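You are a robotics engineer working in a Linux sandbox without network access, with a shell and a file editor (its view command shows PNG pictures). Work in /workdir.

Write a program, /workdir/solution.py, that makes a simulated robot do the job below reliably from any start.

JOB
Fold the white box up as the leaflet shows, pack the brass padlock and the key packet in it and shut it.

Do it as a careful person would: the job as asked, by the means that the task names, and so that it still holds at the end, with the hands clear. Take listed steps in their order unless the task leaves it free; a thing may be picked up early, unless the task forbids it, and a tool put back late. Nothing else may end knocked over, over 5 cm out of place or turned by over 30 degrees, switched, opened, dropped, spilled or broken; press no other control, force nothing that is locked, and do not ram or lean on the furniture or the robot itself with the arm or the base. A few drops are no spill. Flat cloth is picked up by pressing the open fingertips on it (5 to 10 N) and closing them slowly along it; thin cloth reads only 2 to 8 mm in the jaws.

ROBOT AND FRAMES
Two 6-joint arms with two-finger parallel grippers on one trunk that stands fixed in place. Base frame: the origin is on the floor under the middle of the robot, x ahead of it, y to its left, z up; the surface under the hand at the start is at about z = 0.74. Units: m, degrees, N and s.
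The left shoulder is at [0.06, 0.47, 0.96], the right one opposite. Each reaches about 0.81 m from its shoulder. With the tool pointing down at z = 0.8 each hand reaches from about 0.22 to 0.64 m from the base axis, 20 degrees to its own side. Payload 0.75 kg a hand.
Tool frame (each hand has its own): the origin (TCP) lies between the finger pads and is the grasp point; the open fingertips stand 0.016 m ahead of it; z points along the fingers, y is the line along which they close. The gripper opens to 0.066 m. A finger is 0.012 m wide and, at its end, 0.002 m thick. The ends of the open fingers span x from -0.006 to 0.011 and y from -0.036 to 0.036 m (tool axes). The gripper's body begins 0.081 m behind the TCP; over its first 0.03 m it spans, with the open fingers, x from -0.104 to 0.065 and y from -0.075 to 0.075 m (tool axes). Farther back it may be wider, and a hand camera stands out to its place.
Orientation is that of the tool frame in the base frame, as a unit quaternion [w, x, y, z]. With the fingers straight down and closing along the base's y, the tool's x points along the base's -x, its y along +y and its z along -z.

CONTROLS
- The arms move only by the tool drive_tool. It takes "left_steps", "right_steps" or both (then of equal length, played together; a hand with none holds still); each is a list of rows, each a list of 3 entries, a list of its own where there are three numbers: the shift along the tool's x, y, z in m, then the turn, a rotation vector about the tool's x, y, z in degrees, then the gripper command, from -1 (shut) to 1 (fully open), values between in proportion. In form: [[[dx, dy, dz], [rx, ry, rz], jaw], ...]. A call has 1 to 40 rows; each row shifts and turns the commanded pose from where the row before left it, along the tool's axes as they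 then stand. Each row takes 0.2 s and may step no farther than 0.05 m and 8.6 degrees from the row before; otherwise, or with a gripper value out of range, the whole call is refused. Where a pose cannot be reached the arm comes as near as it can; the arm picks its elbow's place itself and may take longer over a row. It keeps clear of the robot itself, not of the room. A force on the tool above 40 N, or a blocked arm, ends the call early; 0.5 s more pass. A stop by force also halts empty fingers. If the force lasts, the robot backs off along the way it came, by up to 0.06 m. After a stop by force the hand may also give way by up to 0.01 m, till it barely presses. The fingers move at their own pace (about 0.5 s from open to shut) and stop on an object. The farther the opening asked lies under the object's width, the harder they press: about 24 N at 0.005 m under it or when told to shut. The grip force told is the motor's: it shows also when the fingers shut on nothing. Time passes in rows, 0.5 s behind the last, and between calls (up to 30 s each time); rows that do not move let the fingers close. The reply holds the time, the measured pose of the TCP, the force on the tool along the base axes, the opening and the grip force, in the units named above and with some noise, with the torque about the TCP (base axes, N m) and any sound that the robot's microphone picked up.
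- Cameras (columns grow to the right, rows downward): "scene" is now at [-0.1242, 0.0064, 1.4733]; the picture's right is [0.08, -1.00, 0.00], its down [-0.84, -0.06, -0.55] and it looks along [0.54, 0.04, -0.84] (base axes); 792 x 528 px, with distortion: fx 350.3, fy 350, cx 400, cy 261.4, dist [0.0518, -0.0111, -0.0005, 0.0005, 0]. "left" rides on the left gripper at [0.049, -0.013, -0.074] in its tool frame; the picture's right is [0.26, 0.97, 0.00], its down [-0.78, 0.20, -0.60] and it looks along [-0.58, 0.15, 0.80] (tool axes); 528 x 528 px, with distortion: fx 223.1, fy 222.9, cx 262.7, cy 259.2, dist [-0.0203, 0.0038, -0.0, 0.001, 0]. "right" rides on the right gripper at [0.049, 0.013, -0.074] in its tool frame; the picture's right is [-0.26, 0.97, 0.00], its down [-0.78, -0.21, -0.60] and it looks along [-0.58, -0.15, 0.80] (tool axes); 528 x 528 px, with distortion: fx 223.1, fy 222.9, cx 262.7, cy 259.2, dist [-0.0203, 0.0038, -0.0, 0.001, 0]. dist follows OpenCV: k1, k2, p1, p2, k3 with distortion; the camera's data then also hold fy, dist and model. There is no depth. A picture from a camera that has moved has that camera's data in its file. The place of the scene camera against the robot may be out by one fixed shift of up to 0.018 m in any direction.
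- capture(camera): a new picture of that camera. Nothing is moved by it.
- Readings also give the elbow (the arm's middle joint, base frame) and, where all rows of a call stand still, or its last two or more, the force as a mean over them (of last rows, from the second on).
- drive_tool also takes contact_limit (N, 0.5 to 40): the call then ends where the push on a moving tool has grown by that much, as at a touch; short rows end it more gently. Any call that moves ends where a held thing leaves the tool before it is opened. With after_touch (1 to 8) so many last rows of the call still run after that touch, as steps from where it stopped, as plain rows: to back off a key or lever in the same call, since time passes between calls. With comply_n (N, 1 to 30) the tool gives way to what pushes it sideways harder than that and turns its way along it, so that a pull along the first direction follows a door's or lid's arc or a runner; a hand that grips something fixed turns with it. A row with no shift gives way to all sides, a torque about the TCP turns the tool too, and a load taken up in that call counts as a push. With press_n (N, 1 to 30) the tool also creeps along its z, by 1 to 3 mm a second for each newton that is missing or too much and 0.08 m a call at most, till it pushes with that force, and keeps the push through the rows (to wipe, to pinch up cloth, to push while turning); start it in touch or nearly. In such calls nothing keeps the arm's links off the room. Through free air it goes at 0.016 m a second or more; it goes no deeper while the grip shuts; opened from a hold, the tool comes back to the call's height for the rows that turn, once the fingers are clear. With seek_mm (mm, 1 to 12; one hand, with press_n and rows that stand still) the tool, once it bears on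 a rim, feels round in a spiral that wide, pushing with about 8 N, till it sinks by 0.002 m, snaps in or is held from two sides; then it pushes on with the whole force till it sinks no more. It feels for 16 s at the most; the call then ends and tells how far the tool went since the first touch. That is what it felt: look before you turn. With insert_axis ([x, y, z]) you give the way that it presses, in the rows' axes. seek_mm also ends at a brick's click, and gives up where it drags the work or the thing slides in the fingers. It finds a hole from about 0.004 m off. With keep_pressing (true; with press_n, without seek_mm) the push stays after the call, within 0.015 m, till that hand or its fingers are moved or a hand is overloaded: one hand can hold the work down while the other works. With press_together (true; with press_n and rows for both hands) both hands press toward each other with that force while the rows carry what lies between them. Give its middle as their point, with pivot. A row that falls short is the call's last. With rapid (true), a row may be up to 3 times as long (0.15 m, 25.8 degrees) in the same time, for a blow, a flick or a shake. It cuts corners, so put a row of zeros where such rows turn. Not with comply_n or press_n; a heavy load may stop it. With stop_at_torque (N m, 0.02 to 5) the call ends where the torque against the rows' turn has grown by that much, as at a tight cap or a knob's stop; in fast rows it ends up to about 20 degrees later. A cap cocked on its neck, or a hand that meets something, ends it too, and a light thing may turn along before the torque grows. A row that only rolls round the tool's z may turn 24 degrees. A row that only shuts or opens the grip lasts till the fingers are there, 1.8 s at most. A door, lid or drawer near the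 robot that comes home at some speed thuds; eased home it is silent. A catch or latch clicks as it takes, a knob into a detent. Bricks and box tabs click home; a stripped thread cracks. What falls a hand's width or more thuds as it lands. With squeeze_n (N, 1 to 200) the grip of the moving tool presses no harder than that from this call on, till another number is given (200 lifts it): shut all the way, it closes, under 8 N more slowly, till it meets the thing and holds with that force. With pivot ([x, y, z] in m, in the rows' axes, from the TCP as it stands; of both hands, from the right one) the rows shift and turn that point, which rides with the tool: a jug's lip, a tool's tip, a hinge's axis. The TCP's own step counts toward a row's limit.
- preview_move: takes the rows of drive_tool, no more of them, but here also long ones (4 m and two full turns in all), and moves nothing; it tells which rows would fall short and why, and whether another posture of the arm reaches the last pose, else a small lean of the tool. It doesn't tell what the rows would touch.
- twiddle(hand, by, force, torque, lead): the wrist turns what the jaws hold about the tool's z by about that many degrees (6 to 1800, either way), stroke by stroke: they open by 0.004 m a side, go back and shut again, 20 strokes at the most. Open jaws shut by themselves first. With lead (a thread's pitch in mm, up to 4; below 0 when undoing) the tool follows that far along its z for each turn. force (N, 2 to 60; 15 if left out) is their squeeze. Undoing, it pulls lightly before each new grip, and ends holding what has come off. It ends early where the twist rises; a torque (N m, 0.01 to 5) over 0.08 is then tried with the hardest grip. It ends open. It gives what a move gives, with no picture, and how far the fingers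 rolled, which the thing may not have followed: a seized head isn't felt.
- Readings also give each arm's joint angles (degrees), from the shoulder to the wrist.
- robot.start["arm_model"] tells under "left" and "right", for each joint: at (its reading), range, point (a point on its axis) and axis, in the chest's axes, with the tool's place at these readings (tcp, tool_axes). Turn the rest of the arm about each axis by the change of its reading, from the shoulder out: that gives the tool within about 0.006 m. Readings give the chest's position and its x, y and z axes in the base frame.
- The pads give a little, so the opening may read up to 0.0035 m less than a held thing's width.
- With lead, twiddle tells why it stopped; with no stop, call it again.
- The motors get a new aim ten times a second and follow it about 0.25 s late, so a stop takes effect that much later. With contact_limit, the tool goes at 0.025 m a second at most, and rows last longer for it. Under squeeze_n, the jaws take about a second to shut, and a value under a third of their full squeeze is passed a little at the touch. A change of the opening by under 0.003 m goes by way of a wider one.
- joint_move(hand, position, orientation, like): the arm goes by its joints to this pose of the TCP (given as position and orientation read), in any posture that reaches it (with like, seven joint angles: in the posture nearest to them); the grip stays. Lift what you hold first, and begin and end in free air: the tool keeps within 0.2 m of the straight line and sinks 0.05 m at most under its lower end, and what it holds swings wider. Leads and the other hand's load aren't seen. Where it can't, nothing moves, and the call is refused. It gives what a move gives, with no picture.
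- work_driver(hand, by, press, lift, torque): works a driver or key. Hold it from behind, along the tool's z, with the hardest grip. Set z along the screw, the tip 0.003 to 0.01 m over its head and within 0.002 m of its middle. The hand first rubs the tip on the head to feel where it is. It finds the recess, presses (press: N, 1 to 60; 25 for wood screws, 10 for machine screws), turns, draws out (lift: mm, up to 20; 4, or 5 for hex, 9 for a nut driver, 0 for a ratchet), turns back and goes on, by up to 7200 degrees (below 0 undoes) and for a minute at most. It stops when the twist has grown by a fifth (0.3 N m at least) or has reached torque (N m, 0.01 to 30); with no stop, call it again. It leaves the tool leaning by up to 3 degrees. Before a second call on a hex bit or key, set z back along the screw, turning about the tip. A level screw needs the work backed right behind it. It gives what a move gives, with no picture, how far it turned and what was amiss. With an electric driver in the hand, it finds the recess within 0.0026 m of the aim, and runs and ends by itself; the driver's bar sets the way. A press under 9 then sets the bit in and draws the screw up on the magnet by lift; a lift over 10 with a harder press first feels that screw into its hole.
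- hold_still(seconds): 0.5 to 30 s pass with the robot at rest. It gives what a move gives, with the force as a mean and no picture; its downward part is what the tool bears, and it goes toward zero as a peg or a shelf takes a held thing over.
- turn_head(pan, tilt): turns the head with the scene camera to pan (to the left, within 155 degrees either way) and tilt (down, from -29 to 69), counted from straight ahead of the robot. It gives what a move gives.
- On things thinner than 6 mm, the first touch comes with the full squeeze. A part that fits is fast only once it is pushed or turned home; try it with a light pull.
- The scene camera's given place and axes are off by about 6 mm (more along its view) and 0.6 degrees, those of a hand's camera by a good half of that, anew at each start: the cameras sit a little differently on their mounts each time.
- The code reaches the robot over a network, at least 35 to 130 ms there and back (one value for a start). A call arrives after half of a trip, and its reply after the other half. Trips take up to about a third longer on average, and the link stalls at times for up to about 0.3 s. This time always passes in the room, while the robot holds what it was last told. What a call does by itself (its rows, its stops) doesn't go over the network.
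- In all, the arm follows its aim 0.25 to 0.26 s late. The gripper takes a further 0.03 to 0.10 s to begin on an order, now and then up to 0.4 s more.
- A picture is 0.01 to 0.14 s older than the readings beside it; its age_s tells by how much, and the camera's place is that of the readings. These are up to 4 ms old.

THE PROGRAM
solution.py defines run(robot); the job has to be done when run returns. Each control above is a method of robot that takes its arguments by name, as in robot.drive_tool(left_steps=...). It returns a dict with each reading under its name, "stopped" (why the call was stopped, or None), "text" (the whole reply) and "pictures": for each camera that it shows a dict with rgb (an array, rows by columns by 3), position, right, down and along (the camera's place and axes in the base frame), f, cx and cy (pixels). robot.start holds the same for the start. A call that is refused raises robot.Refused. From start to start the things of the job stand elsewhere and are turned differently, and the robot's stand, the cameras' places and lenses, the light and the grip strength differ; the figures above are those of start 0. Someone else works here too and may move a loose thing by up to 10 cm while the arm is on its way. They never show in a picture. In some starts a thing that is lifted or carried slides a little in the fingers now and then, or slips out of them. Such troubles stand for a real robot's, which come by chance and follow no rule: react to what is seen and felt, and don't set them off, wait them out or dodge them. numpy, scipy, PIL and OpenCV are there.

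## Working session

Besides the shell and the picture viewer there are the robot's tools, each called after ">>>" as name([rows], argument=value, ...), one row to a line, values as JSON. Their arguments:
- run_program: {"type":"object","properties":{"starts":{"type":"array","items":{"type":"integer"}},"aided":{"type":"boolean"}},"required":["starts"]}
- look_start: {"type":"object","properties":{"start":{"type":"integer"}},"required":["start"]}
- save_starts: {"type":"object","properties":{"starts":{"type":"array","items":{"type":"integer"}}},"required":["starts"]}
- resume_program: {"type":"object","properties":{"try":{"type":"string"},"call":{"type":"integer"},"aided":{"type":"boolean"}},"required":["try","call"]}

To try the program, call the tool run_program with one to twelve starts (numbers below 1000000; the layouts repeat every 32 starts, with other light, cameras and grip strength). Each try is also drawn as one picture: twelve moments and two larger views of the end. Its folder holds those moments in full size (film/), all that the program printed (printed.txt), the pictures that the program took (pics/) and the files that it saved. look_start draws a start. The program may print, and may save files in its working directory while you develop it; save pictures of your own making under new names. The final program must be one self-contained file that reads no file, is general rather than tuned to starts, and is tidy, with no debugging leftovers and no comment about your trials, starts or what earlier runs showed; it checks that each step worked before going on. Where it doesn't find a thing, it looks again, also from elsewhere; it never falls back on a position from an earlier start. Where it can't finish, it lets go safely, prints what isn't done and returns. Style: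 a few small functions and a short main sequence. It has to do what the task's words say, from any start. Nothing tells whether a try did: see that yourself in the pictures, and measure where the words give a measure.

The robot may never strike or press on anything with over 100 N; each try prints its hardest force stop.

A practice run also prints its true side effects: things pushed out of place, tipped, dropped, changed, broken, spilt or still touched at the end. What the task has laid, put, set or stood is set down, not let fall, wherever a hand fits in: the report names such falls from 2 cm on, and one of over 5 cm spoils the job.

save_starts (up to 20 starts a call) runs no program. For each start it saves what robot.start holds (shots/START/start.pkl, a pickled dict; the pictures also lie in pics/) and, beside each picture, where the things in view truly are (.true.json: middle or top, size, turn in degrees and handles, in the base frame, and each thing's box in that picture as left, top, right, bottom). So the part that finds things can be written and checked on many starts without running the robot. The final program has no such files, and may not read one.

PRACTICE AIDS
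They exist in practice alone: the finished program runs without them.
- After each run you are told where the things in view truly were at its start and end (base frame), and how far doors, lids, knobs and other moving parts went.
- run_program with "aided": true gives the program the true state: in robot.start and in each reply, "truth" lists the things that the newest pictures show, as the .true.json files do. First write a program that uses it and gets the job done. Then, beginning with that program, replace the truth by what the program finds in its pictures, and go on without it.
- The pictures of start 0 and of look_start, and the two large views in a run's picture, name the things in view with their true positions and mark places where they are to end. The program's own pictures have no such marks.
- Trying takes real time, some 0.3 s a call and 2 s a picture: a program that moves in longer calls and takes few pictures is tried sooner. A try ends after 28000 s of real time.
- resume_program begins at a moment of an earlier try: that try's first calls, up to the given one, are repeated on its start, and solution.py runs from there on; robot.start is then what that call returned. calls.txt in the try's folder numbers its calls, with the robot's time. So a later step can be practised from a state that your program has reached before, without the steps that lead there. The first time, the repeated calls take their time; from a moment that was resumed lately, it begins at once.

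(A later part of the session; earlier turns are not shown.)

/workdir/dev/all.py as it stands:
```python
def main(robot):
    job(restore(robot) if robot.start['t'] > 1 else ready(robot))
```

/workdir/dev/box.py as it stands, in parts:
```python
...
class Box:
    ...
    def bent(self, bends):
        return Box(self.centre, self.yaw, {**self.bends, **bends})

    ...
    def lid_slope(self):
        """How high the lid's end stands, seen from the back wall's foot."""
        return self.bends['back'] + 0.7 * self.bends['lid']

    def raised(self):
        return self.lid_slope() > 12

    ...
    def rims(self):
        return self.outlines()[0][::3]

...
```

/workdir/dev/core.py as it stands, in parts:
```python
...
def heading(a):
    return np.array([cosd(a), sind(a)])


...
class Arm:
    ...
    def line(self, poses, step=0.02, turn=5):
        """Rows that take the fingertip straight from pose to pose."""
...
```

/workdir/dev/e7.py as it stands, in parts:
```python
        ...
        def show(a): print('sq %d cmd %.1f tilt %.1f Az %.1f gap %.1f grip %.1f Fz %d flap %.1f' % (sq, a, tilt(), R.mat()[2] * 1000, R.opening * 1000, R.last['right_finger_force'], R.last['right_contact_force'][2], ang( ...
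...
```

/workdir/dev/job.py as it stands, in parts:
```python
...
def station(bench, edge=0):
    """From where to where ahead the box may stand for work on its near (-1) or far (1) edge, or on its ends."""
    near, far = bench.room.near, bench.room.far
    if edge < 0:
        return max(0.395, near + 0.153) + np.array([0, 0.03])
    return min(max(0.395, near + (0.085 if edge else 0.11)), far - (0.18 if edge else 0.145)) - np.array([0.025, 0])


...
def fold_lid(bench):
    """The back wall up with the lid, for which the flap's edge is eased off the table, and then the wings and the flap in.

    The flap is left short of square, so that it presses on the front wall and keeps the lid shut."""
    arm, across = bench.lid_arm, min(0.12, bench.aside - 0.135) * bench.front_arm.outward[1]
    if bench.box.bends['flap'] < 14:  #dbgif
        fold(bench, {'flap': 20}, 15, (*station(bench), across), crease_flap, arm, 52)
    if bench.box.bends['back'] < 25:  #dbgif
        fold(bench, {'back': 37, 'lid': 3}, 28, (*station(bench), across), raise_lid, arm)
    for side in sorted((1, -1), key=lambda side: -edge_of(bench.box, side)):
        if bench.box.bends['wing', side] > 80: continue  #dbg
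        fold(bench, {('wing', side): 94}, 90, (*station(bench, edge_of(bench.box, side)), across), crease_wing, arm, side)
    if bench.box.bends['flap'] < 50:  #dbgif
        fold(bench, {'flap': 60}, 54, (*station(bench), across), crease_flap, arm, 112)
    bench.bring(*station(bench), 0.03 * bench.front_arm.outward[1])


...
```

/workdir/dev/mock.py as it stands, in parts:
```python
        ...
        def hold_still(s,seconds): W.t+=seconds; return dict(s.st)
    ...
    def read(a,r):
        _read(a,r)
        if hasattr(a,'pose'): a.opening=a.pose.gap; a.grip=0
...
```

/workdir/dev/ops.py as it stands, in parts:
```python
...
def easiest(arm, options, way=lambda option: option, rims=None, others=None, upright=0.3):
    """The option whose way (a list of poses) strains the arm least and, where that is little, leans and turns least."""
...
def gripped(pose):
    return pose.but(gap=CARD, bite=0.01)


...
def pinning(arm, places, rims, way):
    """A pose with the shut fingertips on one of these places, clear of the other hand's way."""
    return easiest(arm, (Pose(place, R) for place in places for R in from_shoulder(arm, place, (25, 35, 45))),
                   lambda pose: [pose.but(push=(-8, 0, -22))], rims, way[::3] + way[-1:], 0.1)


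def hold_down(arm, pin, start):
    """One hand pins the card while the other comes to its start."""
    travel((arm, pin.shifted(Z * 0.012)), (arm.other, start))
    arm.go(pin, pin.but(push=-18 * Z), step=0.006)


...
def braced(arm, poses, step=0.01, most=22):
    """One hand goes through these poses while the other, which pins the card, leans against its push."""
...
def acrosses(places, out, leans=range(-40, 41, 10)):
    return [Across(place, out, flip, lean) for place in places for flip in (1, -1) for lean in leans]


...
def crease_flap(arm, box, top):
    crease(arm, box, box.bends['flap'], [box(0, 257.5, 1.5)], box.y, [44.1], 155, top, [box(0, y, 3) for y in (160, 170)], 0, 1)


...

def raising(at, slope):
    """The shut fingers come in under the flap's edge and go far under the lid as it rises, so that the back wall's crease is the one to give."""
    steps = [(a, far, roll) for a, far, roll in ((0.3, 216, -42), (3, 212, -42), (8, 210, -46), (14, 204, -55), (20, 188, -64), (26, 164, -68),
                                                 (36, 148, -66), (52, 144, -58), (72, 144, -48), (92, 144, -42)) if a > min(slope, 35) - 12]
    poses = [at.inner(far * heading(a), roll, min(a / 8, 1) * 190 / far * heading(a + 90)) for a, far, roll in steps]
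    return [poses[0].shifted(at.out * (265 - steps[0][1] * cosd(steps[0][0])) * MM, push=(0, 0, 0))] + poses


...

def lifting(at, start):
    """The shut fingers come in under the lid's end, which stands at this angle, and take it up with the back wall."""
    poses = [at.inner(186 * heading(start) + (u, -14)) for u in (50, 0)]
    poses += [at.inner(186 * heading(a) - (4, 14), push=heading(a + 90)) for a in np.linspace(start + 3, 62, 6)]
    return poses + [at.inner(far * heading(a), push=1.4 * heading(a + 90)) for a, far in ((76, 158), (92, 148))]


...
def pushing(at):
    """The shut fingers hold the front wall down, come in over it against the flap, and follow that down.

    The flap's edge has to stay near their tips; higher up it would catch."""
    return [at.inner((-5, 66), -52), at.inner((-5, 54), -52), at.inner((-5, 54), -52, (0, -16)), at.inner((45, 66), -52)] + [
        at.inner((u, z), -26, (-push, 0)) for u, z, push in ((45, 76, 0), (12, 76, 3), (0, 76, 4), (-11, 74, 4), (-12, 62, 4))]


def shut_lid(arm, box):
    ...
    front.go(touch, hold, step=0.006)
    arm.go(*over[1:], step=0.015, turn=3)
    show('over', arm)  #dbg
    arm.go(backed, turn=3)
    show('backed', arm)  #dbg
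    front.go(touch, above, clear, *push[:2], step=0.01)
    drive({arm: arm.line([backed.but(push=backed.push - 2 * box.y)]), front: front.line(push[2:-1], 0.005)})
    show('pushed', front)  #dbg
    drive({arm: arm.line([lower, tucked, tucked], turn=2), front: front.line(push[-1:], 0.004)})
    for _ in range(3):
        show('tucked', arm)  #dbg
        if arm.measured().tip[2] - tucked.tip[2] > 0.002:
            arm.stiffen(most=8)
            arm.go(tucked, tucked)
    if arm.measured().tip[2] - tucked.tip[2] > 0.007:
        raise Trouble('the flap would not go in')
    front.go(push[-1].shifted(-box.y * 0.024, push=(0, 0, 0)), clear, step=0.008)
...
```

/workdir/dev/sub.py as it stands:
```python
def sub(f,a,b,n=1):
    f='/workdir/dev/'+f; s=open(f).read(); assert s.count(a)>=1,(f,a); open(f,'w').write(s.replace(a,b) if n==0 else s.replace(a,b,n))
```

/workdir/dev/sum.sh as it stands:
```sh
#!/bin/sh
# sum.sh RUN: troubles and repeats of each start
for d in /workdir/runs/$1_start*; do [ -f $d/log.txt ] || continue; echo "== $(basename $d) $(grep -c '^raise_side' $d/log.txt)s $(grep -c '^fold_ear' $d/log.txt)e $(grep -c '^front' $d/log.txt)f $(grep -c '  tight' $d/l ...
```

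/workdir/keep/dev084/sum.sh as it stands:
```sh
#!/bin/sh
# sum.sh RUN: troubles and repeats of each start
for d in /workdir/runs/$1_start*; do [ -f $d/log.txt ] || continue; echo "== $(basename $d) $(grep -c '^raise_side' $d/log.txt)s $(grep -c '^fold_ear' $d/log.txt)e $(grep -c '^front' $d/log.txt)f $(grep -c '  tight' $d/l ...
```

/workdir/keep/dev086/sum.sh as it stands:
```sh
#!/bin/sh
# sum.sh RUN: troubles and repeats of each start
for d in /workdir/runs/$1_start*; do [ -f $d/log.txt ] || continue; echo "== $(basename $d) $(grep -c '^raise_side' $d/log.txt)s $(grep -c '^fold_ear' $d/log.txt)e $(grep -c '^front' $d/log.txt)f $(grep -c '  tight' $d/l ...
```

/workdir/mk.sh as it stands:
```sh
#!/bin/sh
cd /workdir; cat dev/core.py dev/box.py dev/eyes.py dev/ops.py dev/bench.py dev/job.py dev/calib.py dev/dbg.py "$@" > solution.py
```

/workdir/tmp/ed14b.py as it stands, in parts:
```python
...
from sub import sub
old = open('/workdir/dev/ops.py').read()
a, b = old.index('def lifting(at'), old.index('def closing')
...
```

```bash
cd /workdir && cat > tmp/ed14c.py <<'EOF'
import sys; sys.path.insert(0,'/workdir/dev')
from sub import sub
old = open('/workdir/dev/ops.py').read()
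a, b = old.index('def raising(at'), old.index('def lifting')
sub('ops.py', old[a:b], '''def raising(at, box):
    """The jaws take the lid by its flap and swing it up, so taut that the back wall's crease is the one to give. Then they ease it back."""
    def on_flap(crease, slope, along=23, off=1.5, push=(0, 0)):
        return at(crease + along * heading(slope) + off * heading(slope - 90), max(slope, 48) - 90, push, 30)
    back, lid, flap = np.cumsum([box.bends[name] for name in ('back', 'lid', 'flap')])
    end, rest = 52.8 * heading(back) + 133.1 * heading(lid), 185.9 * heading(38)
    hold = on_flap(end, max(flap, 48))
    swing = [gripped(on_flap(185.9 * heading(a), max(a + 8, 48), push=heading(a + 90) + 5 * heading(a))) for a in np.linspace(box.lid_slope() + 3, 80, 9)]
    eased = [gripped(on_flap(185.9 * heading(a), a + 12)) for a in (66, 52, 38)]
    return ([on_flap(end, flap, 58, 16), on_flap(end, flap, 28, 8), hold] + [gripped(hold)] * 3 + swing,
            eased + [on_flap(rest, 55, along, 12) for along in (23, 23, 70)])


def raise_lid(arm, box):
    """While the other hand pins the floor, stand the back wall up with the lid."""
    at = easiest(arm, acrosses([box(0, 71.6, 1.5)], box.y, range(-30, 31, 10)), lambda at: raising(at, box)[0])
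    (up, down), rims = raising(at, box), np.vstack([box.rims(), box.bent({'back': 85, 'lid': 5}).rims()])
    hold_down(arm.other, pinning(arm.other, [box(0, y, 3) for y in (0, 10)], rims, up), up[0])
    braced(arm, up[1:6], 0.01, 16)
    show('took', arm)  #dbg
    braced(arm, up[6:], 0.015, 16)
    show('up', arm)  #dbg
    arm.robot.hold_still(seconds=2)
    braced(arm, down, 0.02, 16)


''')
sub('ops.py', "((45, 76, 0), (12, 76, 3), (0, 76, 4), (-11, 74, 4), (-12, 62, 4))]", "((45, 85, 0), (12, 85, 3), (0, 85, 4), (-11, 84, 4), (-12, 61, 4))]")
sub('ops.py', '''    The flap's edge has to stay near their tips; higher up it would catch."""''', '''    The flap's edge hardly slides on them, so they take it near their tips."""''')
sub('ops.py', "front: front.line(push[-1:], 0.004)})", "front: front.line(push[-1:], 0.0035)})")
EOF
python3 tmp/ed14c.py && ./mk.sh dev/all.py && OMP_NUM_THREADS=1 python3 dev/mock.py | grep -v "t[0-9]*  $"
```

```text
 0 ok t653 raise_lid r reach 0 
 1 ok t658 fold_earNf l plate 4; raise_lid r reach 4 
 2 ok t650 crease_flap52 l joint6 -3; after crease_flap52 l joint6 -3 
 3 ok t694 raise_lid l reach -3 
 4 ok t665 raise_lid r reach 0 
 5 ok t664 crease_flap52 l joint6 -3; after crease_flap52 l joint6 -3 
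 6 ok t689 survey l joint5 -1; raise_sideF r reach -13; raise_sideF r joint2 -0; fold_earFb l reach -2; after fold_earFb l reach -2; roll_front l reach 1; after roll_front l reach -3; raise_lid r reach -21; crease_wingN l joint6 -6; crease_wingN l rims 2; after crease_wingN l joint6 -6 
 7 ok t640 raise_lid r reach 0 
 8 ok t634 raise_lid r reach 0 
 9 ok t673 crease_flap52 l joint6 -3; after crease_flap52 l joint6 -3 
10 ok t702 fold_earFf r leaflet 2; raise_lid l reach 0 
11 ok t672 crease_flap52 l joint6 -3; after crease_flap52 l joint6 -3 
12 ok t653 raise_sideF r leaflet 2; raise_lid r reach 0 
13 ok t658 raise_lid r reach -3 
14 ok t660 raise_lid r reach 0 
15 ok t661 raise_lid r reach 0 
16 ok t637 raise_lid r reach 0 
17 ok t677 rake l leaflet -16; rake l reach -3; raise_lid r reach -3 
18 ok t660 raise_lid r reach 0 
19 ok t653 fetchdl l joint5 -9; raise_lid r reach 0 
20 ok t637 raise_lid r reach 0 
21 ok t648 raise_lid r reach 0 
22 ok t660 raise_lid r reach 0 
23 ok t647 raise_lid r reach 0 
25 ok t661 raise_lid r reach 0 
26 ok t643 raise_lid r reach -3 
27 ok t668 raise_lid r reach 0 
28 ok t657 raise_sideN l reach -4; raise_lid r reach -3 
29 ok t649 raise_lid r reach 0 
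30 ok t674 crease_flap52 l joint6 -3; after crease_flap52 l joint6 -3 
31 ok t644 raise_lid r reach 0 
```

```bash
cd /workdir && cat > tmp/ed14d.py <<'EOF'
import sys; sys.path.insert(0,'/workdir/dev')
from sub import sub
sub('ops.py', "[box(0, y, 3) for y in (160, 170)], 0, 1)", "[box(0, y, 3) for y in (140, 155, 170)], 0, 1)")
sub('job.py', "(*station(bench), across), crease_flap, arm, 52)", "(*station(bench), across * 0.7), crease_flap, arm, 52)")
sub('job.py', "(*station(bench), across), raise_lid, arm)", "(*station(bench), across * 0.7), raise_lid, arm)")
sub('ops.py', "max(a + 8, 48), push", "max(a + 5, 48), push")
EOF
python3 tmp/ed14d.py && ./mk.sh dev/all.py && OMP_NUM_THREADS=1 python3 dev/mock.py | grep -v "t[0-9]*  $"
```

```text
 1 ok t660 fold_earNf l plate 4 
 6 ok t693 survey l joint5 -1; raise_sideF r reach -13; raise_sideF r joint2 -0; fold_earFb l reach -2; after fold_earFb l reach -2; roll_front l reach 1; after roll_front l reach -3; crease_wingN l joint6 -6; crease_wingN l rims 2; after crease_wingN l joint6 -6 
10 ok t704 fold_earFf r leaflet 2; crease_flap112 r rims -8 
12 ok t657 raise_sideF r leaflet 2 
17 ok t689 rake l leaflet -16; rake l reach -3 
19 ok t665 fetchdl l joint5 -9 
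28 ok t668 raise_sideN l reach -4 
```

```bash
cd /workdir && cat > tmp/ed14e.py <<'EOF'
import sys; sys.path.insert(0,'/workdir/dev')
from sub import sub
sub('ops.py', "[box(0, y, 3) for y in (140, 155, 170)], 0, 1)", "[box(0, y, 3) for y in ((160, 170) if box.raised() else (140, 155))], 0, 1)")
EOF
python3 tmp/ed14e.py && ./mk.sh dev/all.py && OMP_NUM_THREADS=1 python3 dev/mock.py 3 10 6 0 1 2 5
```

```text
 3 ok t704  
10 ok t705 fold_earFf r leaflet 2 
 6 ok t693 survey l joint5 -1; raise_sideF r reach -13; raise_sideF r joint2 -0; fold_earFb l reach -2; after fold_earFb l reach -2; roll_front l reach 1; after roll_front l reach -3; crease_wingN l joint6 -6; crease_wingN l rims 2; after crease_wingN l joint6 -6 
 0 ok t664  
 1 ok t660 fold_earNf l plate 4 
 2 ok t660  
 5 ok t674  
```

>>> run_program(starts=[90,59,54,55], aided=true)

```text
start 90: the program ran to its end; ended at 794 s after 389 calls; force stops 0; side effects: none; picture: runs/096_start90/film.png
truly, at the start (base frame, m): white box middle [0.427, -0.089, 0.741], turned 155.0 degrees; brass padlock middle [0.387, 0.133, 0.748], turned 107.0 degrees; white box inside top [0.427, -0.09, 0.743], turned 155.0 degrees; key packet middle [0.561, 0.283, 0.748], turned -144.0 degrees; white box right side middle [0.325, -0.041, 0.741], turned to -0.0 degrees (shut 90.0, open 0.0); white box right back ear middle [0.283, -0.129, 0.741], turned to 0.0 degrees (shut 90.0, open 0.0); white box back wall middle [0.385, -0.178, 0.741], turned to -0.0 degrees (shut 90.0, open 0.0); white box right front ear middle [0.367, 0.048, 0.741], turned to -0.0 degrees (shut 90.0, open 0.0); white box front wall middle [0.469, 0.0, 0.741], turned to -0.0 degrees (shut 90.0, open 0.0); white box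 right lid wing middle [0.252, -0.221, 0.741], turned to 0.0 degrees (shut 90.0, open 0.0); white box wall top middle [0.482, 0.027, 0.741], turned to -0.0 degrees (shut 90.0, open 0.0); white box lid middle [0.346, -0.262, 0.741], turned to -0.0 degrees (shut 90.0, open 0.0); white box left side middle [0.53, -0.137, 0.741], turned to -0.0 degrees (shut 90.0, open 0.0); white box inner wall middle [0.495, 0.054, 0.741], turned to -0.0 degrees (shut 90.0, open 0.0); white box left back ear middle [0.488, -0.225, 0.741], turned to 0.0 degrees (shut 90.0, open 0.0); white box left front ear middle [0.571, -0.049, 0.741], turned to -0.0 degrees (shut 90.0, open 0.0)
truly, at the end (base frame, m): white box middle [0.41, 0.118, 0.741], turned 179.0 degrees; brass padlock middle [0.435, 0.284, 0.748], turned 89.0 degrees; white box inside top [0.41, 0.116, 0.743], turned 179.0 degrees; key packet middle [0.561, 0.283, 0.748], turned -144.0 degrees; white box lid flap middle [0.405, -0.132, 0.848], turned to 14.6 degrees (shut 90.0, open 0.0); white box wall top middle [0.411, 0.186, 0.794], turned to 93.5 degrees (shut 90.0, open 0.0); white box front wall middle [0.411, 0.19, 0.768], turned to 89.5 degrees (shut 90.0, open 0.0); white box inner wall middle [0.411, 0.183, 0.768], turned to 85.7 degrees (shut 90.0, open 0.0); white box lid middle [0.406, -0.058, 0.8], turned to -0.4 degrees (shut 90.0, open 0.0); white box left lid wing middle [0.487, -0.052, 0.819], turned to 95.3 degrees (shut 90.0, open 0.0); white box left side middle [0.496, 0.116, 0.768], turned to 90.0 degrees (shut 90.0, open 0.0); white box right lid wing middle [0.326, -0.049, 0.819], turned to 93.4 degrees (shut 90.0, open 0.0); white box right side middle [0.323, 0.12, 0.768], turned to 89.8 degrees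 (shut 90.0, open 0.0); white box left back ear middle [0.466, 0.05, 0.768], turned to 93.6 degrees (shut 90.0, open 0.0); white box right back ear middle [0.351, 0.051, 0.768], turned to 89.3 degrees (shut 90.0, open 0.0); white box back wall middle [0.408, 0.023, 0.755], turned to 29.7 degrees (shut 90.0, open 0.0)
truly, parts that move: white box right side turns from 90 (shut) to 0 (open) degrees: -0 at the start, -0 to 155.4 on the way, 89.8 at the end; white box right back ear turns from 90 (shut) to 0 (open) degrees: 0 at the start, -60.6 to 159.9 on the way, 89.3 at the end; white box back wall turns from 90 (shut) to 0 (open) degrees: -0 at the start, -0.5 to 76.2 on the way, 29.7 at the end; white box right front ear turns from 90 (shut) to 0 (open) degrees: -0 at the start, -56.3 to 158.1 on the way, 89.6 at the end; white box front wall turns from 90 (shut) to 0 (open) degrees: -0 at the start, -0.1 to 90.5 on the way, 89.5 at the end; white box right lid wing turns from 90 (shut) to 0 (open) degrees: 0 at the start, 0 to 159.7 on the way, 93.4 at the end; white box wall top turns from 90 (shut) to 0 (open) degrees: -0 at the start, -0.1 to 93.9 on the way, 93.5 at the end; white box lid turns from 90 (shut) to 0 (open) degrees: -0 at the start, -0.5 to 5.7 on the way, -0.4 at the end
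FAILED the panel flap would not stay folded t794 box 410 118 179  R=90 L=90 rf=90 lf=90 rb=89 lb=94 F=90 T=94 I=86 B=30 rw=93 lw=95 flap=15

start 59: the program ran to its end; ended at 701 s after 350 calls; force stops 1, the hardest at 40 N; side effects: none; picture: runs/096_start59/film.png
truly, at the start (base frame, m): white box middle [0.407, -0.038, 0.741], turned -168.0 degrees; brass padlock middle [0.44, 0.208, 0.748], turned -31.0 degrees; white box inside top [0.407, -0.039, 0.743], turned -168.0 degrees; key packet middle [0.602, 0.157, 0.748], turned -13.0 degrees; white box inner wall middle [0.374, 0.117, 0.741], turned to -0.0 degrees (shut 90.0, open 0.0); white box wall top middle [0.38, 0.088, 0.741], turned to -0.0 degrees (shut 90.0, open 0.0); white box front wall middle [0.386, 0.059, 0.741], turned to -0.0 degrees (shut 90.0, open 0.0); white box left front ear middle [0.497, 0.081, 0.741], turned to -0.0 degrees (shut 90.0, open 0.0); white box right side middle [0.296, -0.061, 0.741], turned to -0.0 degrees (shut 90.0, open 0.0); white box right front ear middle [0.276, 0.034, 0.741], turned to -0.0 degrees (shut 90.0, open 0.0); white box right back ear middle [0.316, -0.157, 0.741], turned to 0.0 degrees (shut 90.0, open 0.0); white box back wall middle [0.427, -0.134, 0.741], turned to -0.0 degrees (shut 90.0, open 0.0); white box left side middle [0.517, -0.014, 0.741], turned to -0.0 degrees (shut 90.0, open 0.0); white box right lid wing middle [0.347, -0.249, 0.741], turned to 0.0 degrees (shut 90.0, open 0.0); white box lid middle [0.447, -0.225, 0.741], turned to 0.0 degrees (shut 90.0, open 0.0); lever key middle [0.366, 0.527, 0.781], turned -90.0 degrees
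truly, at the end (base frame, m): white box middle [0.387, 0.117, 0.775], turned -179.0 degrees; brass padlock middle [0.473, 0.265, 0.748], turned -91.0 degrees; white box inside top [0.387, 0.115, 0.776], turned -179.0 degrees; key packet middle [0.326, 0.267, 0.748], turned 0.0 degrees; lever key middle [0.366, 0.527, 0.781], turned -90.0 degrees; white box front wall middle [0.386, 0.168, 0.832], turned to 89.5 degrees (shut 90.0, open 0.0); white box inner wall middle [0.386, 0.162, 0.829], turned to 85.5 degrees (shut 90.0, open 0.0); white box wall top middle [0.387, 0.153, 0.854], turned to 93.7 degrees (shut 90.0, open 0.0); white box lid flap middle [0.391, -0.152, 0.75], turned to 22.4 degrees (shut 90.0, open 0.0); white box left side middle [0.474, 0.106, 0.799], turned to 90.6 degrees (shut 90.0, open 0.0); white box right side middle [0.301, 0.103, 0.799], turned to 90.2 degrees (shut 90.0, open 0.0); white box left lid wing middle [0.47, -0.068, 0.761], turned to 96.4 degrees (shut 90.0, open 0.0); white box right lid wing middle [0.31, -0.07, 0.761], turned to 94.4 degrees (shut 90.0, open 0.0); white box lid middle [0.39, -0.066, 0.742], turned to -0.1 degrees (shut 90.0, open 0.0); lock cover middle [0.463, 0.663, 0.747], turned -93.0 degrees; white box left back ear middle [0.445, 0.046, 0.767], turned to 91.7 degrees (shut 90.0, open 0.0)
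truly, parts that move: white box inner wall turns from 90 (shut) to 0 (open) degrees: -0 at the start, -0 to 109.2 on the way, 85.5 at the end; white box wall top turns from 90 (shut) to 0 (open) degrees: -0 at the start, -0 to 94 on the way, 93.7 at the end; white box front wall turns from 90 (shut) to 0 (open) degrees: -0 at the start, -0.1 to 90.5 on the way, 89.5 at the end; white box left front ear turns from 90 (shut) to 0 (open) degrees: -0 at the start, -46.3 to 161.5 on the way, 89.6 at the end; white box right side turns from 90 (shut) to 0 (open) degrees: -0 at the start, -0 to 151.6 on the way, 90.2 at the end; white box right front ear turns from 90 (shut) to 0 (open) degrees: -0 at the start, -47.5 to 159.6 on the way, 89.6 at the end; white box right back ear turns from 90 (shut) to 0 (open) degrees: 0 at the start, -46.8 to 160 on the way, 90.7 at the end; white box back wall turns from 90 (shut) to 0 (open) degrees: -0 at the start, -0.9 to 75.2 on the way, 28 at the end
FAILED the box cannot be made out t700 box 387 117 181 tilt28 R=90 L=91 rf=90 lf=90 rb=91 lb=92 F=90 T=94 I=86 B=28 rw=94 lw=96 flap=22

start 54: the program ran to its end; ended at 612 s after 324 calls; force stops 1, the hardest at 40 N; side effects: none; picture: runs/096_start54/film.png
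truly, at the start (base frame, m): white box middle [0.371, -0.063, 0.741], turned 179.0 degrees; brass padlock middle [0.292, 0.151, 0.748], turned 163.0 degrees; white box inside top [0.371, -0.064, 0.743], turned 179.0 degrees; key packet middle [0.486, 0.163, 0.748], turned 175.0 degrees; white box back wall middle [0.369, -0.161, 0.741], turned to -0.0 degrees (shut 90.0, open 0.0); white box right back ear middle [0.256, -0.157, 0.741], turned to 0.0 degrees (shut 90.0, open 0.0); white box right side middle [0.258, -0.06, 0.741], turned to -0.0 degrees (shut 90.0, open 0.0); white box lid middle [0.366, -0.254, 0.741], turned to -0.0 degrees (shut 90.0, open 0.0); white box right lid wing middle [0.264, -0.254, 0.741], turned to 0.0 degrees (shut 90.0, open 0.0); white box left back ear middle [0.482, -0.163, 0.741], turned to 0.0 degrees (shut 90.0, open 0.0); white box front wall middle [0.374, 0.036, 0.741], turned to -0.0 degrees (shut 90.0, open 0.0); white box left side middle [0.484, -0.065, 0.741], turned to -0.0 degrees (shut 90.0, open 0.0); white box inner wall middle [0.375, 0.095, 0.741], turned to -0.0 degrees (shut 90.0, open 0.0); white box right front ear middle [0.261, 0.038, 0.741], turned to -0.0 degrees (shut 90.0, open 0.0); white box wall top middle [0.374, 0.066, 0.741], turned to -0.0 degrees (shut 90.0, open 0.0); white box left lid wing middle [0.468, -0.26, 0.741], turned to 0.0 degrees (shut 90.0, open 0.0)
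truly, at the end (base frame, m): white box middle [0.394, 0.122, 0.775], turned 180.0 degrees; brass padlock middle [0.288, 0.283, 0.748], turned 90.0 degrees; white box inside top [0.394, 0.12, 0.775], turned 180.0 degrees; key packet middle [0.485, 0.285, 0.748], turned 180.0 degrees; white box front wall middle [0.394, 0.174, 0.832], turned to 89.5 degrees (shut 90.0, open 0.0); white box wall top middle [0.394, 0.159, 0.853], turned to 94.2 degrees (shut 90.0, open 0.0); white box inner wall middle [0.394, 0.168, 0.828], turned to 85.0 degrees (shut 90.0, open 0.0); white box lid flap middle [0.393, -0.148, 0.747], turned to 13.7 degrees (shut 90.0, open 0.0); lever key middle [0.316, 0.577, 0.781], turned -90.0 degrees; cover screw middle [0.313, 0.607, 0.765], turned 90.0 degrees; white box left side middle [0.48, 0.11, 0.798], turned to 90.9 degrees (shut 90.0, open 0.0); white box right side middle [0.308, 0.111, 0.798], turned to 91.3 degrees (shut 90.0, open 0.0); cover screw middle [0.313, 0.633, 0.765], turned 90.0 degrees; white box left lid wing middle [0.472, -0.064, 0.761], turned to 97.2 degrees (shut 90.0, open 0.0); white box lid middle [0.393, -0.061, 0.742], turned to -0.1 degrees (shut 90.0, open 0.0); stock carton middle [0.7, 0.51, 0.785], turned -95.0 degrees
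truly, parts that move: white box back wall turns from 90 (shut) to 0 (open) degrees: -0 at the start, -0.9 to 74.9 on the way, 27.7 at the end; white box right back ear turns from 90 (shut) to 0 (open) degrees: 0 at the start, -63.5 to 162.3 on the way, 92.2 at the end; white box right side turns from 90 (shut) to 0 (open) degrees: -0 at the start, -0 to 157.5 on the way, 91.3 at the end; white box lid turns from 90 (shut) to 0 (open) degrees: -0 at the start, -0.4 to 7.4 on the way, -0.1 at the end; white box right lid wing turns from 90 (shut) to 0 (open) degrees: 0 at the start, 0 to 0.4 on the way, 0.4 at the end; white box left back ear turns from 90 (shut) to 0 (open) degrees: 0 at the start, -40.1 to 160.3 on the way, 91.1 at the end; white box front wall turns from 90 (shut) to 0 (open) degrees: -0 at the start, -0.1 to 90.4 on the way, 89.5 at the end; white box left side turns from 90 (shut) to 0 (open) degrees: -0 at the start, -0 to 151.1 on the way, 90.9 at the end
FAILED the box cannot be made out t611 box 394 122 180 tilt28 R=91 L=91 rf=90 lf=90 rb=92 lb=91 F=90 T=94 I=85 B=28 lw=97 flap=14

start 55: the program ran to its end; ended at 854 s after 463 calls; force stops 0; side effects: none; picture: runs/096_start55/film.png
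truly, at the start (base frame, m): white box middle [0.424, -0.049, 0.741], turned -173.0 degrees; brass padlock middle [0.382, 0.335, 0.748], turned -17.0 degrees; white box inside top [0.424, -0.051, 0.743], turned -173.0 degrees; key packet middle [0.422, 0.204, 0.748], turned -35.0 degrees; white box right side middle [0.312, -0.063, 0.741], turned to -0.0 degrees (shut 90.0, open 0.0); white box right front ear middle [0.3, 0.034, 0.741], turned to -0.0 degrees (shut 90.0, open 0.0); white box right back ear middle [0.323, -0.159, 0.741], turned to 0.0 degrees (shut 90.0, open 0.0); white box front wall middle [0.413, 0.048, 0.741], turned to -0.0 degrees (shut 90.0, open 0.0); white box back wall middle [0.435, -0.147, 0.741], turned to -0.0 degrees (shut 90.0, open 0.0); white box wall top middle [0.409, 0.078, 0.741], turned to -0.0 degrees (shut 90.0, open 0.0); white box inner wall middle [0.406, 0.107, 0.741], turned to -0.0 degrees (shut 90.0, open 0.0); white box right lid wing middle [0.345, -0.254, 0.741], turned to 0.0 degrees (shut 90.0, open 0.0); white box lid middle [0.446, -0.239, 0.741], turned to -0.0 degrees (shut 90.0, open 0.0); white box left side middle [0.536, -0.036, 0.741], turned to -0.0 degrees (shut 90.0, open 0.0); white box left front ear middle [0.525, 0.061, 0.741], turned to -0.0 degrees (shut 90.0, open 0.0); white box left back ear middle [0.548, -0.133, 0.741], turned to 0.0 degrees (shut 90.0, open 0.0)
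truly, at the end (base frame, m): lever key middle [0.366, 0.627, 0.781], turned -90.0 degrees; cover screw middle [0.363, 0.657, 0.765], turned 90.0 degrees; cover screw middle [0.363, 0.683, 0.765], turned 90.0 degrees; lock cover middle [0.463, 0.763, 0.747], turned -93.0 degrees; white box wall top middle [0.374, 0.103, 0.794], turned to 93.4 degrees (shut 90.0, open 0.0); deadbolt middle [0.364, 0.793, 0.749], turned -86.0 degrees; white box front wall middle [0.374, 0.106, 0.768], turned to 89.5 degrees (shut 90.0, open 0.0); white box inner wall middle [0.374, 0.099, 0.768], turned to 85.8 degrees (shut 90.0, open 0.0); white box lid flap middle [0.374, 0.094, 0.77], turned to 86.4 degrees (shut 90.0, open 0.0)
truly, parts that move: white box right side turns from 90 (shut) to 0 (open) degrees: -0 at the start, -0 to 152 on the way, 90.7 at the end; white box right front ear turns from 90 (shut) to 0 (open) degrees: -0 at the start, -48.9 to 162.2 on the way, 89.6 at the end; white box right back ear turns from 90 (shut) to 0 (open) degrees: 0 at the start, -47.5 to 161.3 on the way, 89.9 at the end; white box front wall turns from 90 (shut) to 0 (open) degrees: -0 at the start, -0.1 to 90.5 on the way, 89.5 at the end; white box back wall turns from 90 (shut) to 0 (open) degrees: -0 at the start, -0.5 to 90.5 on the way, 87.7 at the end; white box wall top turns from 90 (shut) to 0 (open) degrees: -0 at the start, -0.1 to 94.1 on the way, 93.4 at the end; white box inner wall turns from 90 (shut) to 0 (open) degrees: -0 at the start, -0.1 to 109.8 on the way, 85.8 at the end; white box right lid wing turns from 90 (shut) to 0 (open) degrees: 0 at the start, 0 to 160.1 on the way, 92.9 at the end
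END t854 box 373 34 179  R=91 L=91 rf=90 lf=90 rb=90 lb=90 F=90 T=93 I=86 B=88 lid=93 rw=93 lw=97 flap=86
```

```bash
cd /workdir; dev/sum.sh 096; for s in 90 59 54 55; do echo == $s; sed -n '/^crease_flap/,$p' runs/096_start$s/log.txt | cut -c1-150 | grep -v "holds\|found\|grip\|tucked  -\|rehome" | head -44; done
```

```text
== 096_start54 2s 4e 1f 1t 2w 1fl 1l 0sh 1rh
  ! 17.4 left hand out of reach, approached as far as the arm can: row 3 (row 3: joint 6 at its end (1 is at the should
  TROUBLE travel the arms were stopped: out of reach t17 box 371 -63 179  -
  ! 570.2 stopped in row 7 (right hand): the force on the tool passed its limit at 40 N (the readings are from after the
  TROUBLE crease_wing the arms were stopped: stopped in row 7 (right hand): the force on the tool passed its lim t570 box 396 116 180 tilt28 -
FAILED the box cannot be made out t611 box 394 122 180 tilt28 R=91 L=91 rf=90 lf=90 rb=92 lb=91 F=90 T=94 I=85 B=28 lw=97 flap=14 
== 096_start55 2s 4e 1f 1t 2w 4fl 1l 1sh 8rh
  TROUBLE crease_flap a flap would not lift t677 box 382 104 179 tilt28 flap=67
  ! 750.6 stopped in row 8 (left hand): the held thing left the tool; the commanded pose is now the measured one
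  TROUBLE fetch the arms were stopped: stopped in row 8 (left hand): the held thing left the tool; the com t751 box 371 30 180  -
END t854 box 373 34 179  R=91 L=91 rf=90 lf=90 rb=90 lb=90 F=90 T=93 I=86 B=88 lid=93 rw=93 lw=97 flap=86
== 096_start59 2s 4e 1f 1t 2w 3fl 1l 0sh 0rh
  ! 656.9 stopped in row 13 (right hand): the force on the tool passed its limit at 40 N (the readings are from after th
  TROUBLE crease_flap the arms were stopped: stopped in row 13 (right hand): the force on the tool passed its li t657 box 388 113 181 tilt28 flap=22
FAILED the box cannot be made out t700 box 387 117 181 tilt28 R=90 L=91 rf=90 lf=90 rb=91 lb=92 F=90 T=94 I=86 B=28 rw=94 lw=96 flap=22 
== 096_start90 3s 4e 1f 1t 2w 6fl 1l 0sh 2rh
FAILED the panel flap would not stay folded t794 box 410 118 179  R=90 L=90 rf=90 lf=90 rb=89 lb=94 F=90 T=94 I=86 B=30 rw=93 lw=95 flap=15 
== 90
crease_flap flap
  off 1 1st(-1 flap=23) 2nd(-3 flap=36) flap=52 [27. 30.] held - [27. 30.] F[ -9. -11.   3.]
look#246 0.93 t495 box 390 90 179  d[-1  0] 0.2 flap=25(-1) 
raise_lid back
  took t506 box 390 90 179  B=2 lid=3 flap=41 r e[1 7 6] r[1 0 0] F[2 4 1] g2.2/24
  up t511 box 387 85 177 tilt1 B=76 lid=6 flap=4 r e[-2 -2 -4] r[ 0  1 -1] F[-10 -17 -14] g2.2/24
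look#257 0.89 t522 box 386 88 178  d[0 0] -0.2 B=31(+0) flap=15(+7) 
look#265 0.85 t533 box 387 121 180  d[ 0 -1] 0.0 flap=15(+6) 
crease_wing ('wing', -1)
  flat t541 box 387 111 180 tilt29 B=29 l e[1 1 1] r[0 0 0] F[-1  1 22] g0.4/19
  off -1 1st(-0 lw=31) 2nd(-5 lw=40) lw=157 [-30.  14.] held lw=164 [-31.  11.] F[-2. -4.  8.]
look#284 0.86 t582 box 388 120 180  d[-1  0] -0.1 B=29(+2) lw=96(-1) 
look#292 0.84 t592 box 459 119 179  d[ 0 -1] -0.6  
crease_wing ('wing', 1)
  flat t600 box 459 109 179 tilt29 rb=89 l e[1 1 0] r[0 0 0] F[ 4 -3 20] g0.0/19
  off 2 1st(-1 rw=21) 2nd(-3 rw=35) rw=155 [-29.  14.] held rw=160 [-29.  12.] F[-9. -3.  7.]
look#311 0.82 t639 box 459 119 179  d[-1 -1] -0.4 rw=94(-2) 
look#319 0.84 t649 box 405 121 180  d[-1  0] -0.3  
crease_flap flap
  flat t657 box 405 111 180 tilt29 - l e[1 0 0] r[0 0 0] F[-3  5 20] g0.0/19
  - [-21.  34.] held - [-21.  34.] F[ -5. -10.   4.]
look#333 0.83 t678 box 406 121 180  d[-2 -1] -0.3  
crease_flap flap
  flat t686 box 406 111 180 tilt29 - l e[0 2 0] r[0 0 0] F[ 3  0 22] g0.0/19
  - [-21.  33.] held - [-21.  33.] F[-5. -9.  4.]
look#347 0.84 t707 box 406 121 179  d[0 0] 0.3  
crease_flap flap
  flat t715 box 407 111 179 tilt29 - l e[1 1 0] r[0 0 0] F[ 5 -2 22] g0.0/19
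  - [-21.  33.] held - [-21.  33.] F[-4. -8.  4.]
look#361 0.82 t736 box 407 120 179  d[ 0 -1] 0.2  
crease_flap flap
  flat t744 box 407 110 179 tilt29 - l e[0 1 0] r[0 0 0] F[-8 10 24] g0.1/18
  - [-21.  33.] held - [-21.  33.] F[-4. -9.  3.]
look#375 0.83 t765 box 408 119 179  d[0 0] 0.3  
crease_flap flap
  flat t774 box 408 109 179 tilt29 - l e[0 1 0] r[0 0 0] F[-3  4 20] g0.2/19
  - [-22.  34.] held - [-22.  34.] F[-4. -8.  3.]
look#389 0.85 t794 box 410 118 179  d[0 0] -0.3  
FAILED the panel flap would not stay folded t794 box 410 118 179  R=90 L=90 rf=90 lf=90 rb=89 lb=94 F=90 T=94 I=86 B=30 rw=93 lw=95 flap=15 
== 59
crease_flap flap
  off 1 1st(-1 flap=20) 2nd(-2 flap=32) flap=49 [28. 30.] held - [28. 30.] F[ -6. -10.   2.]
look#239 0.89 t464 box 385 92 178  d[-1  0] 0.7 flap=23(-1) 
raise_lid back
  took t475 box 385 92 178  lid=3 flap=42 r e[0 6 5] r[1 0 0] F[3 6 3] g1.9/33
  up t481 box 381 87 177 tilt1 B=75 lid=6 flap=4 r e[-4 -3 -3] r[ 0  1 -1] F[-12 -16 -13] g1.8/33
look#250 0.81 t491 box 379 91 178  d[ 0 -1] -0.2 B=31(+1) flap=14(+6) 
look#258 0.81 t502 box 380 120 179  d[ 0 -1] 0.4  
crease_wing ('wing', -1)
  flat t510 box 380 111 179 tilt28 B=28 l e[ 1  1 -1] r[0 0 0] F[ 2  1 20] g0.0/26
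  off -1 1st(-1 lw=28) 2nd(-5 lw=39) lw=161 [-33.  13.] held lw=164 [-32.  11.] F[ 0. -1.  6.]
look#277 0.80 t550 box 381 119 179  d[ 0 -1] -0.0 lw=96(-1) 
look#285 0.81 t560 box 412 124 179  d[ 0 -1] 0.5  
crease_wing ('wing', 1)
  flat t568 box 412 114 179 tilt28 - l e[ 0  0 -1] r[0 0 0] F[ 5 -5 18] g0.0/23
  off 1 1st(-25 -) 2nd(-1 rw=27) rw=157 [-25.  12.] held rw=161 [-27.  11.] F[-8. -3.  5.]
look#304 0.78 t603 box 412 124 180  d[ 0 -2] -0.2 rw=94(-4) 
look#312 0.79 t612 box 388 122 180  d[ 0 -2] -0.0  
crease_flap flap
  flat t620 box 388 112 180 tilt28 - l e[ 1 -1 -1] r[0 0 0] F[ 3 -2 21] g0.0/26
  flap=18 [-19.  31.] held - [-19.  31.] F[-3. -9.  3.]
look#326 0.78 t641 box 389 121 180  d[ 0 -1] -0.1 flap=18(-3) 
crease_flap flap
  flat t650 box 389 111 180 tilt28 - l e[ 1 -1 -1] r[0 0 0] F[-8  9 23] g0.1/25
  ! 656.9 stopped in row 13 (right hand): the force on the tool passed its limit at 40 N (the readings are from after th
  TROUBLE crease_flap the arms were stopped: stopped in row 13 (right hand): the force on the tool passed its li t657 box 388 113 181 tilt28 flap=22
look#342 0.41 t670 box 387 117 181 tilt28 d[ 17 -18] -16.4 flap=22(+3) 
look#346 0.50 t673 box 387 117 181 tilt28 d[15 -5] -6.9 R=90(+7) L=91(+21) lf=90(-15) rb=91(-93) lb=92(+5) T=94(+11) I=86(+19) B=28(-31) lid=-0(+16) f
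look#350 0.53 t700 box 387 117 181 tilt28 d[ 13 -13] -9.1 L=91(+33) rb=91(-41) lb=92(+17) T=94(+10) I=86(+25) B=28(-22) lid=-0(+12) rw=94(-13) lw=96(+
FAILED the box cannot be made out t700 box 387 117 181 tilt28 R=90 L=91 rf=90 lf=90 rb=91 lb=92 F=90 T=94 I=86 B=28 rw=94 lw=96 flap=22 
== 54
crease_flap flap
  off 1 1st(-1 flap=16) 2nd(-1 flap=24) flap=40 [33. 28.] held - [33. 28.] F[-11. -16.   4.]
look#254 0.94 t462 box 378 94 180  d[ 1 -1] -0.1 flap=17(+1) 
raise_lid back
  took t472 box 379 94 180  lid=2 flap=44 r e[3 2 2] r[ 1  0 -1] F[5 3 5] g1.9/32
  up t478 box 378 92 179  B=74 lid=7 flap=4 r e[ 0 -2 -1] r[ 0  0 -1] F[ -8 -14  -9] g1.8/33
look#265 0.87 t489 box 376 94 180  d[ 0 -1] -0.5 B=30(+1) flap=14(+1) 
look#273 0.82 t499 box 374 124 180  d[ 1 -1] -0.1  
crease_wing ('wing', -1)
  flat t507 box 374 115 180 tilt28 B=28 l e[1 2 0] r[0 0 0] F[-2  5 22] g0.0/24
  off 0 1st(-1 lw=26) 2nd(-4 lw=34) lw=163 [-30.  10.] held lw=166 [-30.  10.] F[6. 2. 1.]
look#292 0.82 t546 box 375 123 180  d[ 0 -1] -0.2 lw=97(-1) 
look#300 0.81 t557 box 396 126 180  d[ 0 -2] -0.3  
crease_wing ('wing', 1)
  flat t565 box 396 116 180 tilt28 - l e[1 2 0] r[0 0 0] F[-4  6 23] g0.2/26
  ! 570.2 stopped in row 7 (right hand): the force on the tool passed its limit at 40 N (the readings are from after the
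  TROUBLE crease_wing the arms were stopped: stopped in row 7 (right hand): the force on the tool passed its lim t570 box 396 116 180 tilt28 -
look#316 0.36 t583 box 394 122 180 tilt28 d[19 -3] -10.6 rw=0(-9) 
look#320 0.50 t587 box 394 122 180 tilt28 d[13 -4] -7.2 R=91(+9) L=91(+20) lf=90(+15) rb=92(-94) lb=91(-6) T=94(-61) B=28(-21) flap=14(+33) lw=97(-9) 
look#324 0.55 t611 box 394 122 180 tilt28 d[12 -5] -7.5 R=91(+6) L=91(+27) rf=90(+5) lf=90(+7) rb=92(-92) T=94(+8) I=85(+20) B=28(-29) lid=-0(+12) fla
FAILED the box cannot be made out t611 box 394 122 180 tilt28 R=91 L=91 rf=90 lf=90 rb=92 lb=91 F=90 T=94 I=85 B=28 lw=97 flap=14 
== 55
crease_flap flap
  off 1 1st(-1 flap=21) 2nd(-3 flap=34) flap=49 [29. 29.] held - [29. 29.] F[ -6. -12.   1.]
look#247 0.95 t449 box 369 82 178  d[-2  0] 0.9 flap=24(-1) 
raise_lid back
  took t460 box 369 82 178  lid=3 flap=41 r e[0 5 5] r[1 0 0] F[4 6 4] g2.0/32
  up t465 box 367 77 177 tilt1 B=74 lid=6 flap=4 r e[-4 -2 -5] r[-1  1  0] F[-11 -17 -14] g1.9/33
look#258 0.87 t476 box 365 81 178  d[-1  0] 0.4 B=30(+0) flap=15(+6) 
look#266 0.91 t487 box 372 114 179  d[-1 -1] 0.4 flap=15(+5) 
crease_wing ('wing', -1)
  flat t494 box 372 104 179 tilt28 B=28 l e[2 1 0] r[0 0 0] F[ 1  1 20] g0.0/22
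  off 2 1st(-1 lw=29) 2nd(-5 lw=37) lw=164 [-31.  10.] held - [-32.   9.] F[-2. -2.  2.]
look#285 0.89 t534 box 372 113 179  d[-1 -1] 0.3 lw=97(-0) 
look#296 0.90 t546 box 411 112 179  d[-2 -1] 0.4  
crease_wing ('wing', 1)
  flat t554 box 411 102 179 tilt28 - l e[-1  2 -1] r[0 0 0] F[-2  4 21] g0.0/24
  off -1 1st(-1 rw=19) 2nd(-3 rw=30) rw=158 [-28.  12.] held rw=160 [-30.  11.] F[-4. -2.  4.]
look#315 0.89 t589 box 412 111 179  d[-2  0] 0.5 rw=94(-2) 
look#323 0.90 t599 box 380 116 180  d[-2 -2] 0.2  
crease_flap flap
  flat t607 box 380 107 180 tilt28 - l e[ 1  2 -1] r[0 0 0] F[-3  6 23] g0.0/26
  - [-20.  32.] held - [-20.  32.] F[ -3. -10.   4.]
look#337 0.89 t627 box 381 115 180  d[-3  0] 0.0  
crease_flap flap
  flat t635 box 381 106 180 tilt28 - l e[ 1  3 -1] r[0 0 0] F[-2  3 22] g0.0/23
  off 1 1st(-14 flap=64) 2nd(-14 flap=60) off -8 1st(-21 flap=82) 2nd(-14 flap=72) off -8 1st(-21 flap=87) 2nd(-12 flap=81)
  TROUBLE crease_flap a flap would not lift t677 box 382 104 179 tilt28 flap=67
look#364 0.88 t689 box 374 134 178  d[-2 -1] 1.0 flap=48(-0) 
look#372 0.87 t700 box 371 118 180  d[-1 -1] 0.1  
crease_flap flap
  flat t708 box 371 109 180 tilt28 - l e[ 2  3 -1] r[0 0 0] F[ 5 -2 20] g0.0/22
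  flap=119 [-14.  29.] held - [-14.  29.] F[ -5. -12.   4.]
look#386 0.86 t728 box 372 118 180  d[-2 -1] 0.1 flap=64(-1) 
look#394 0.86 t738 box 371 30 180  d[-1  0] 0.2  
  ! 750.6 stopped in row 8 (left hand): the held thing left the tool; the commanded pose is now the measured one
  TROUBLE fetch the arms were stopped: stopped in row 8 (left hand): the held thing left the tool; the com t751 box 371 30 180  -
look#413 0.86 t760 box 371 30 180  d[-1  0] 0.3  
look#427 0.86 t783 box 371 30 180  d[-1  0] 0.2  
look#442 0.86 t804 box 371 30 180  d[-1  0] 0.2  
shut
  over t817 box 371 30 180  B=90 lid=55 r e[-2  0  0] r[0 0 0] F[-5 -7  7] g66.1/1
  backed  lid=60 r e[-2 -1  0] r[0 0 0] F[ -7 -10   6] g66.0/0
  pushed t824 box 374 35 179  lid=55 flap=99 l e[ 0  3 -4] r[0 0 0] F[-8 12  0] g0.1/26
  tucked  B=87 lid=79 flap=108 r e[ 0 -5 -2] r[ 0  1 -1] F[ -8 -12  11] g66.0/0
  away t828 box 373 34 179  rb=90 lb=90 lid=85 flap=92 r e[ 0 -5 -2] r[ 0  1 -1] F[ -8 -12  11] g66.0/0
```

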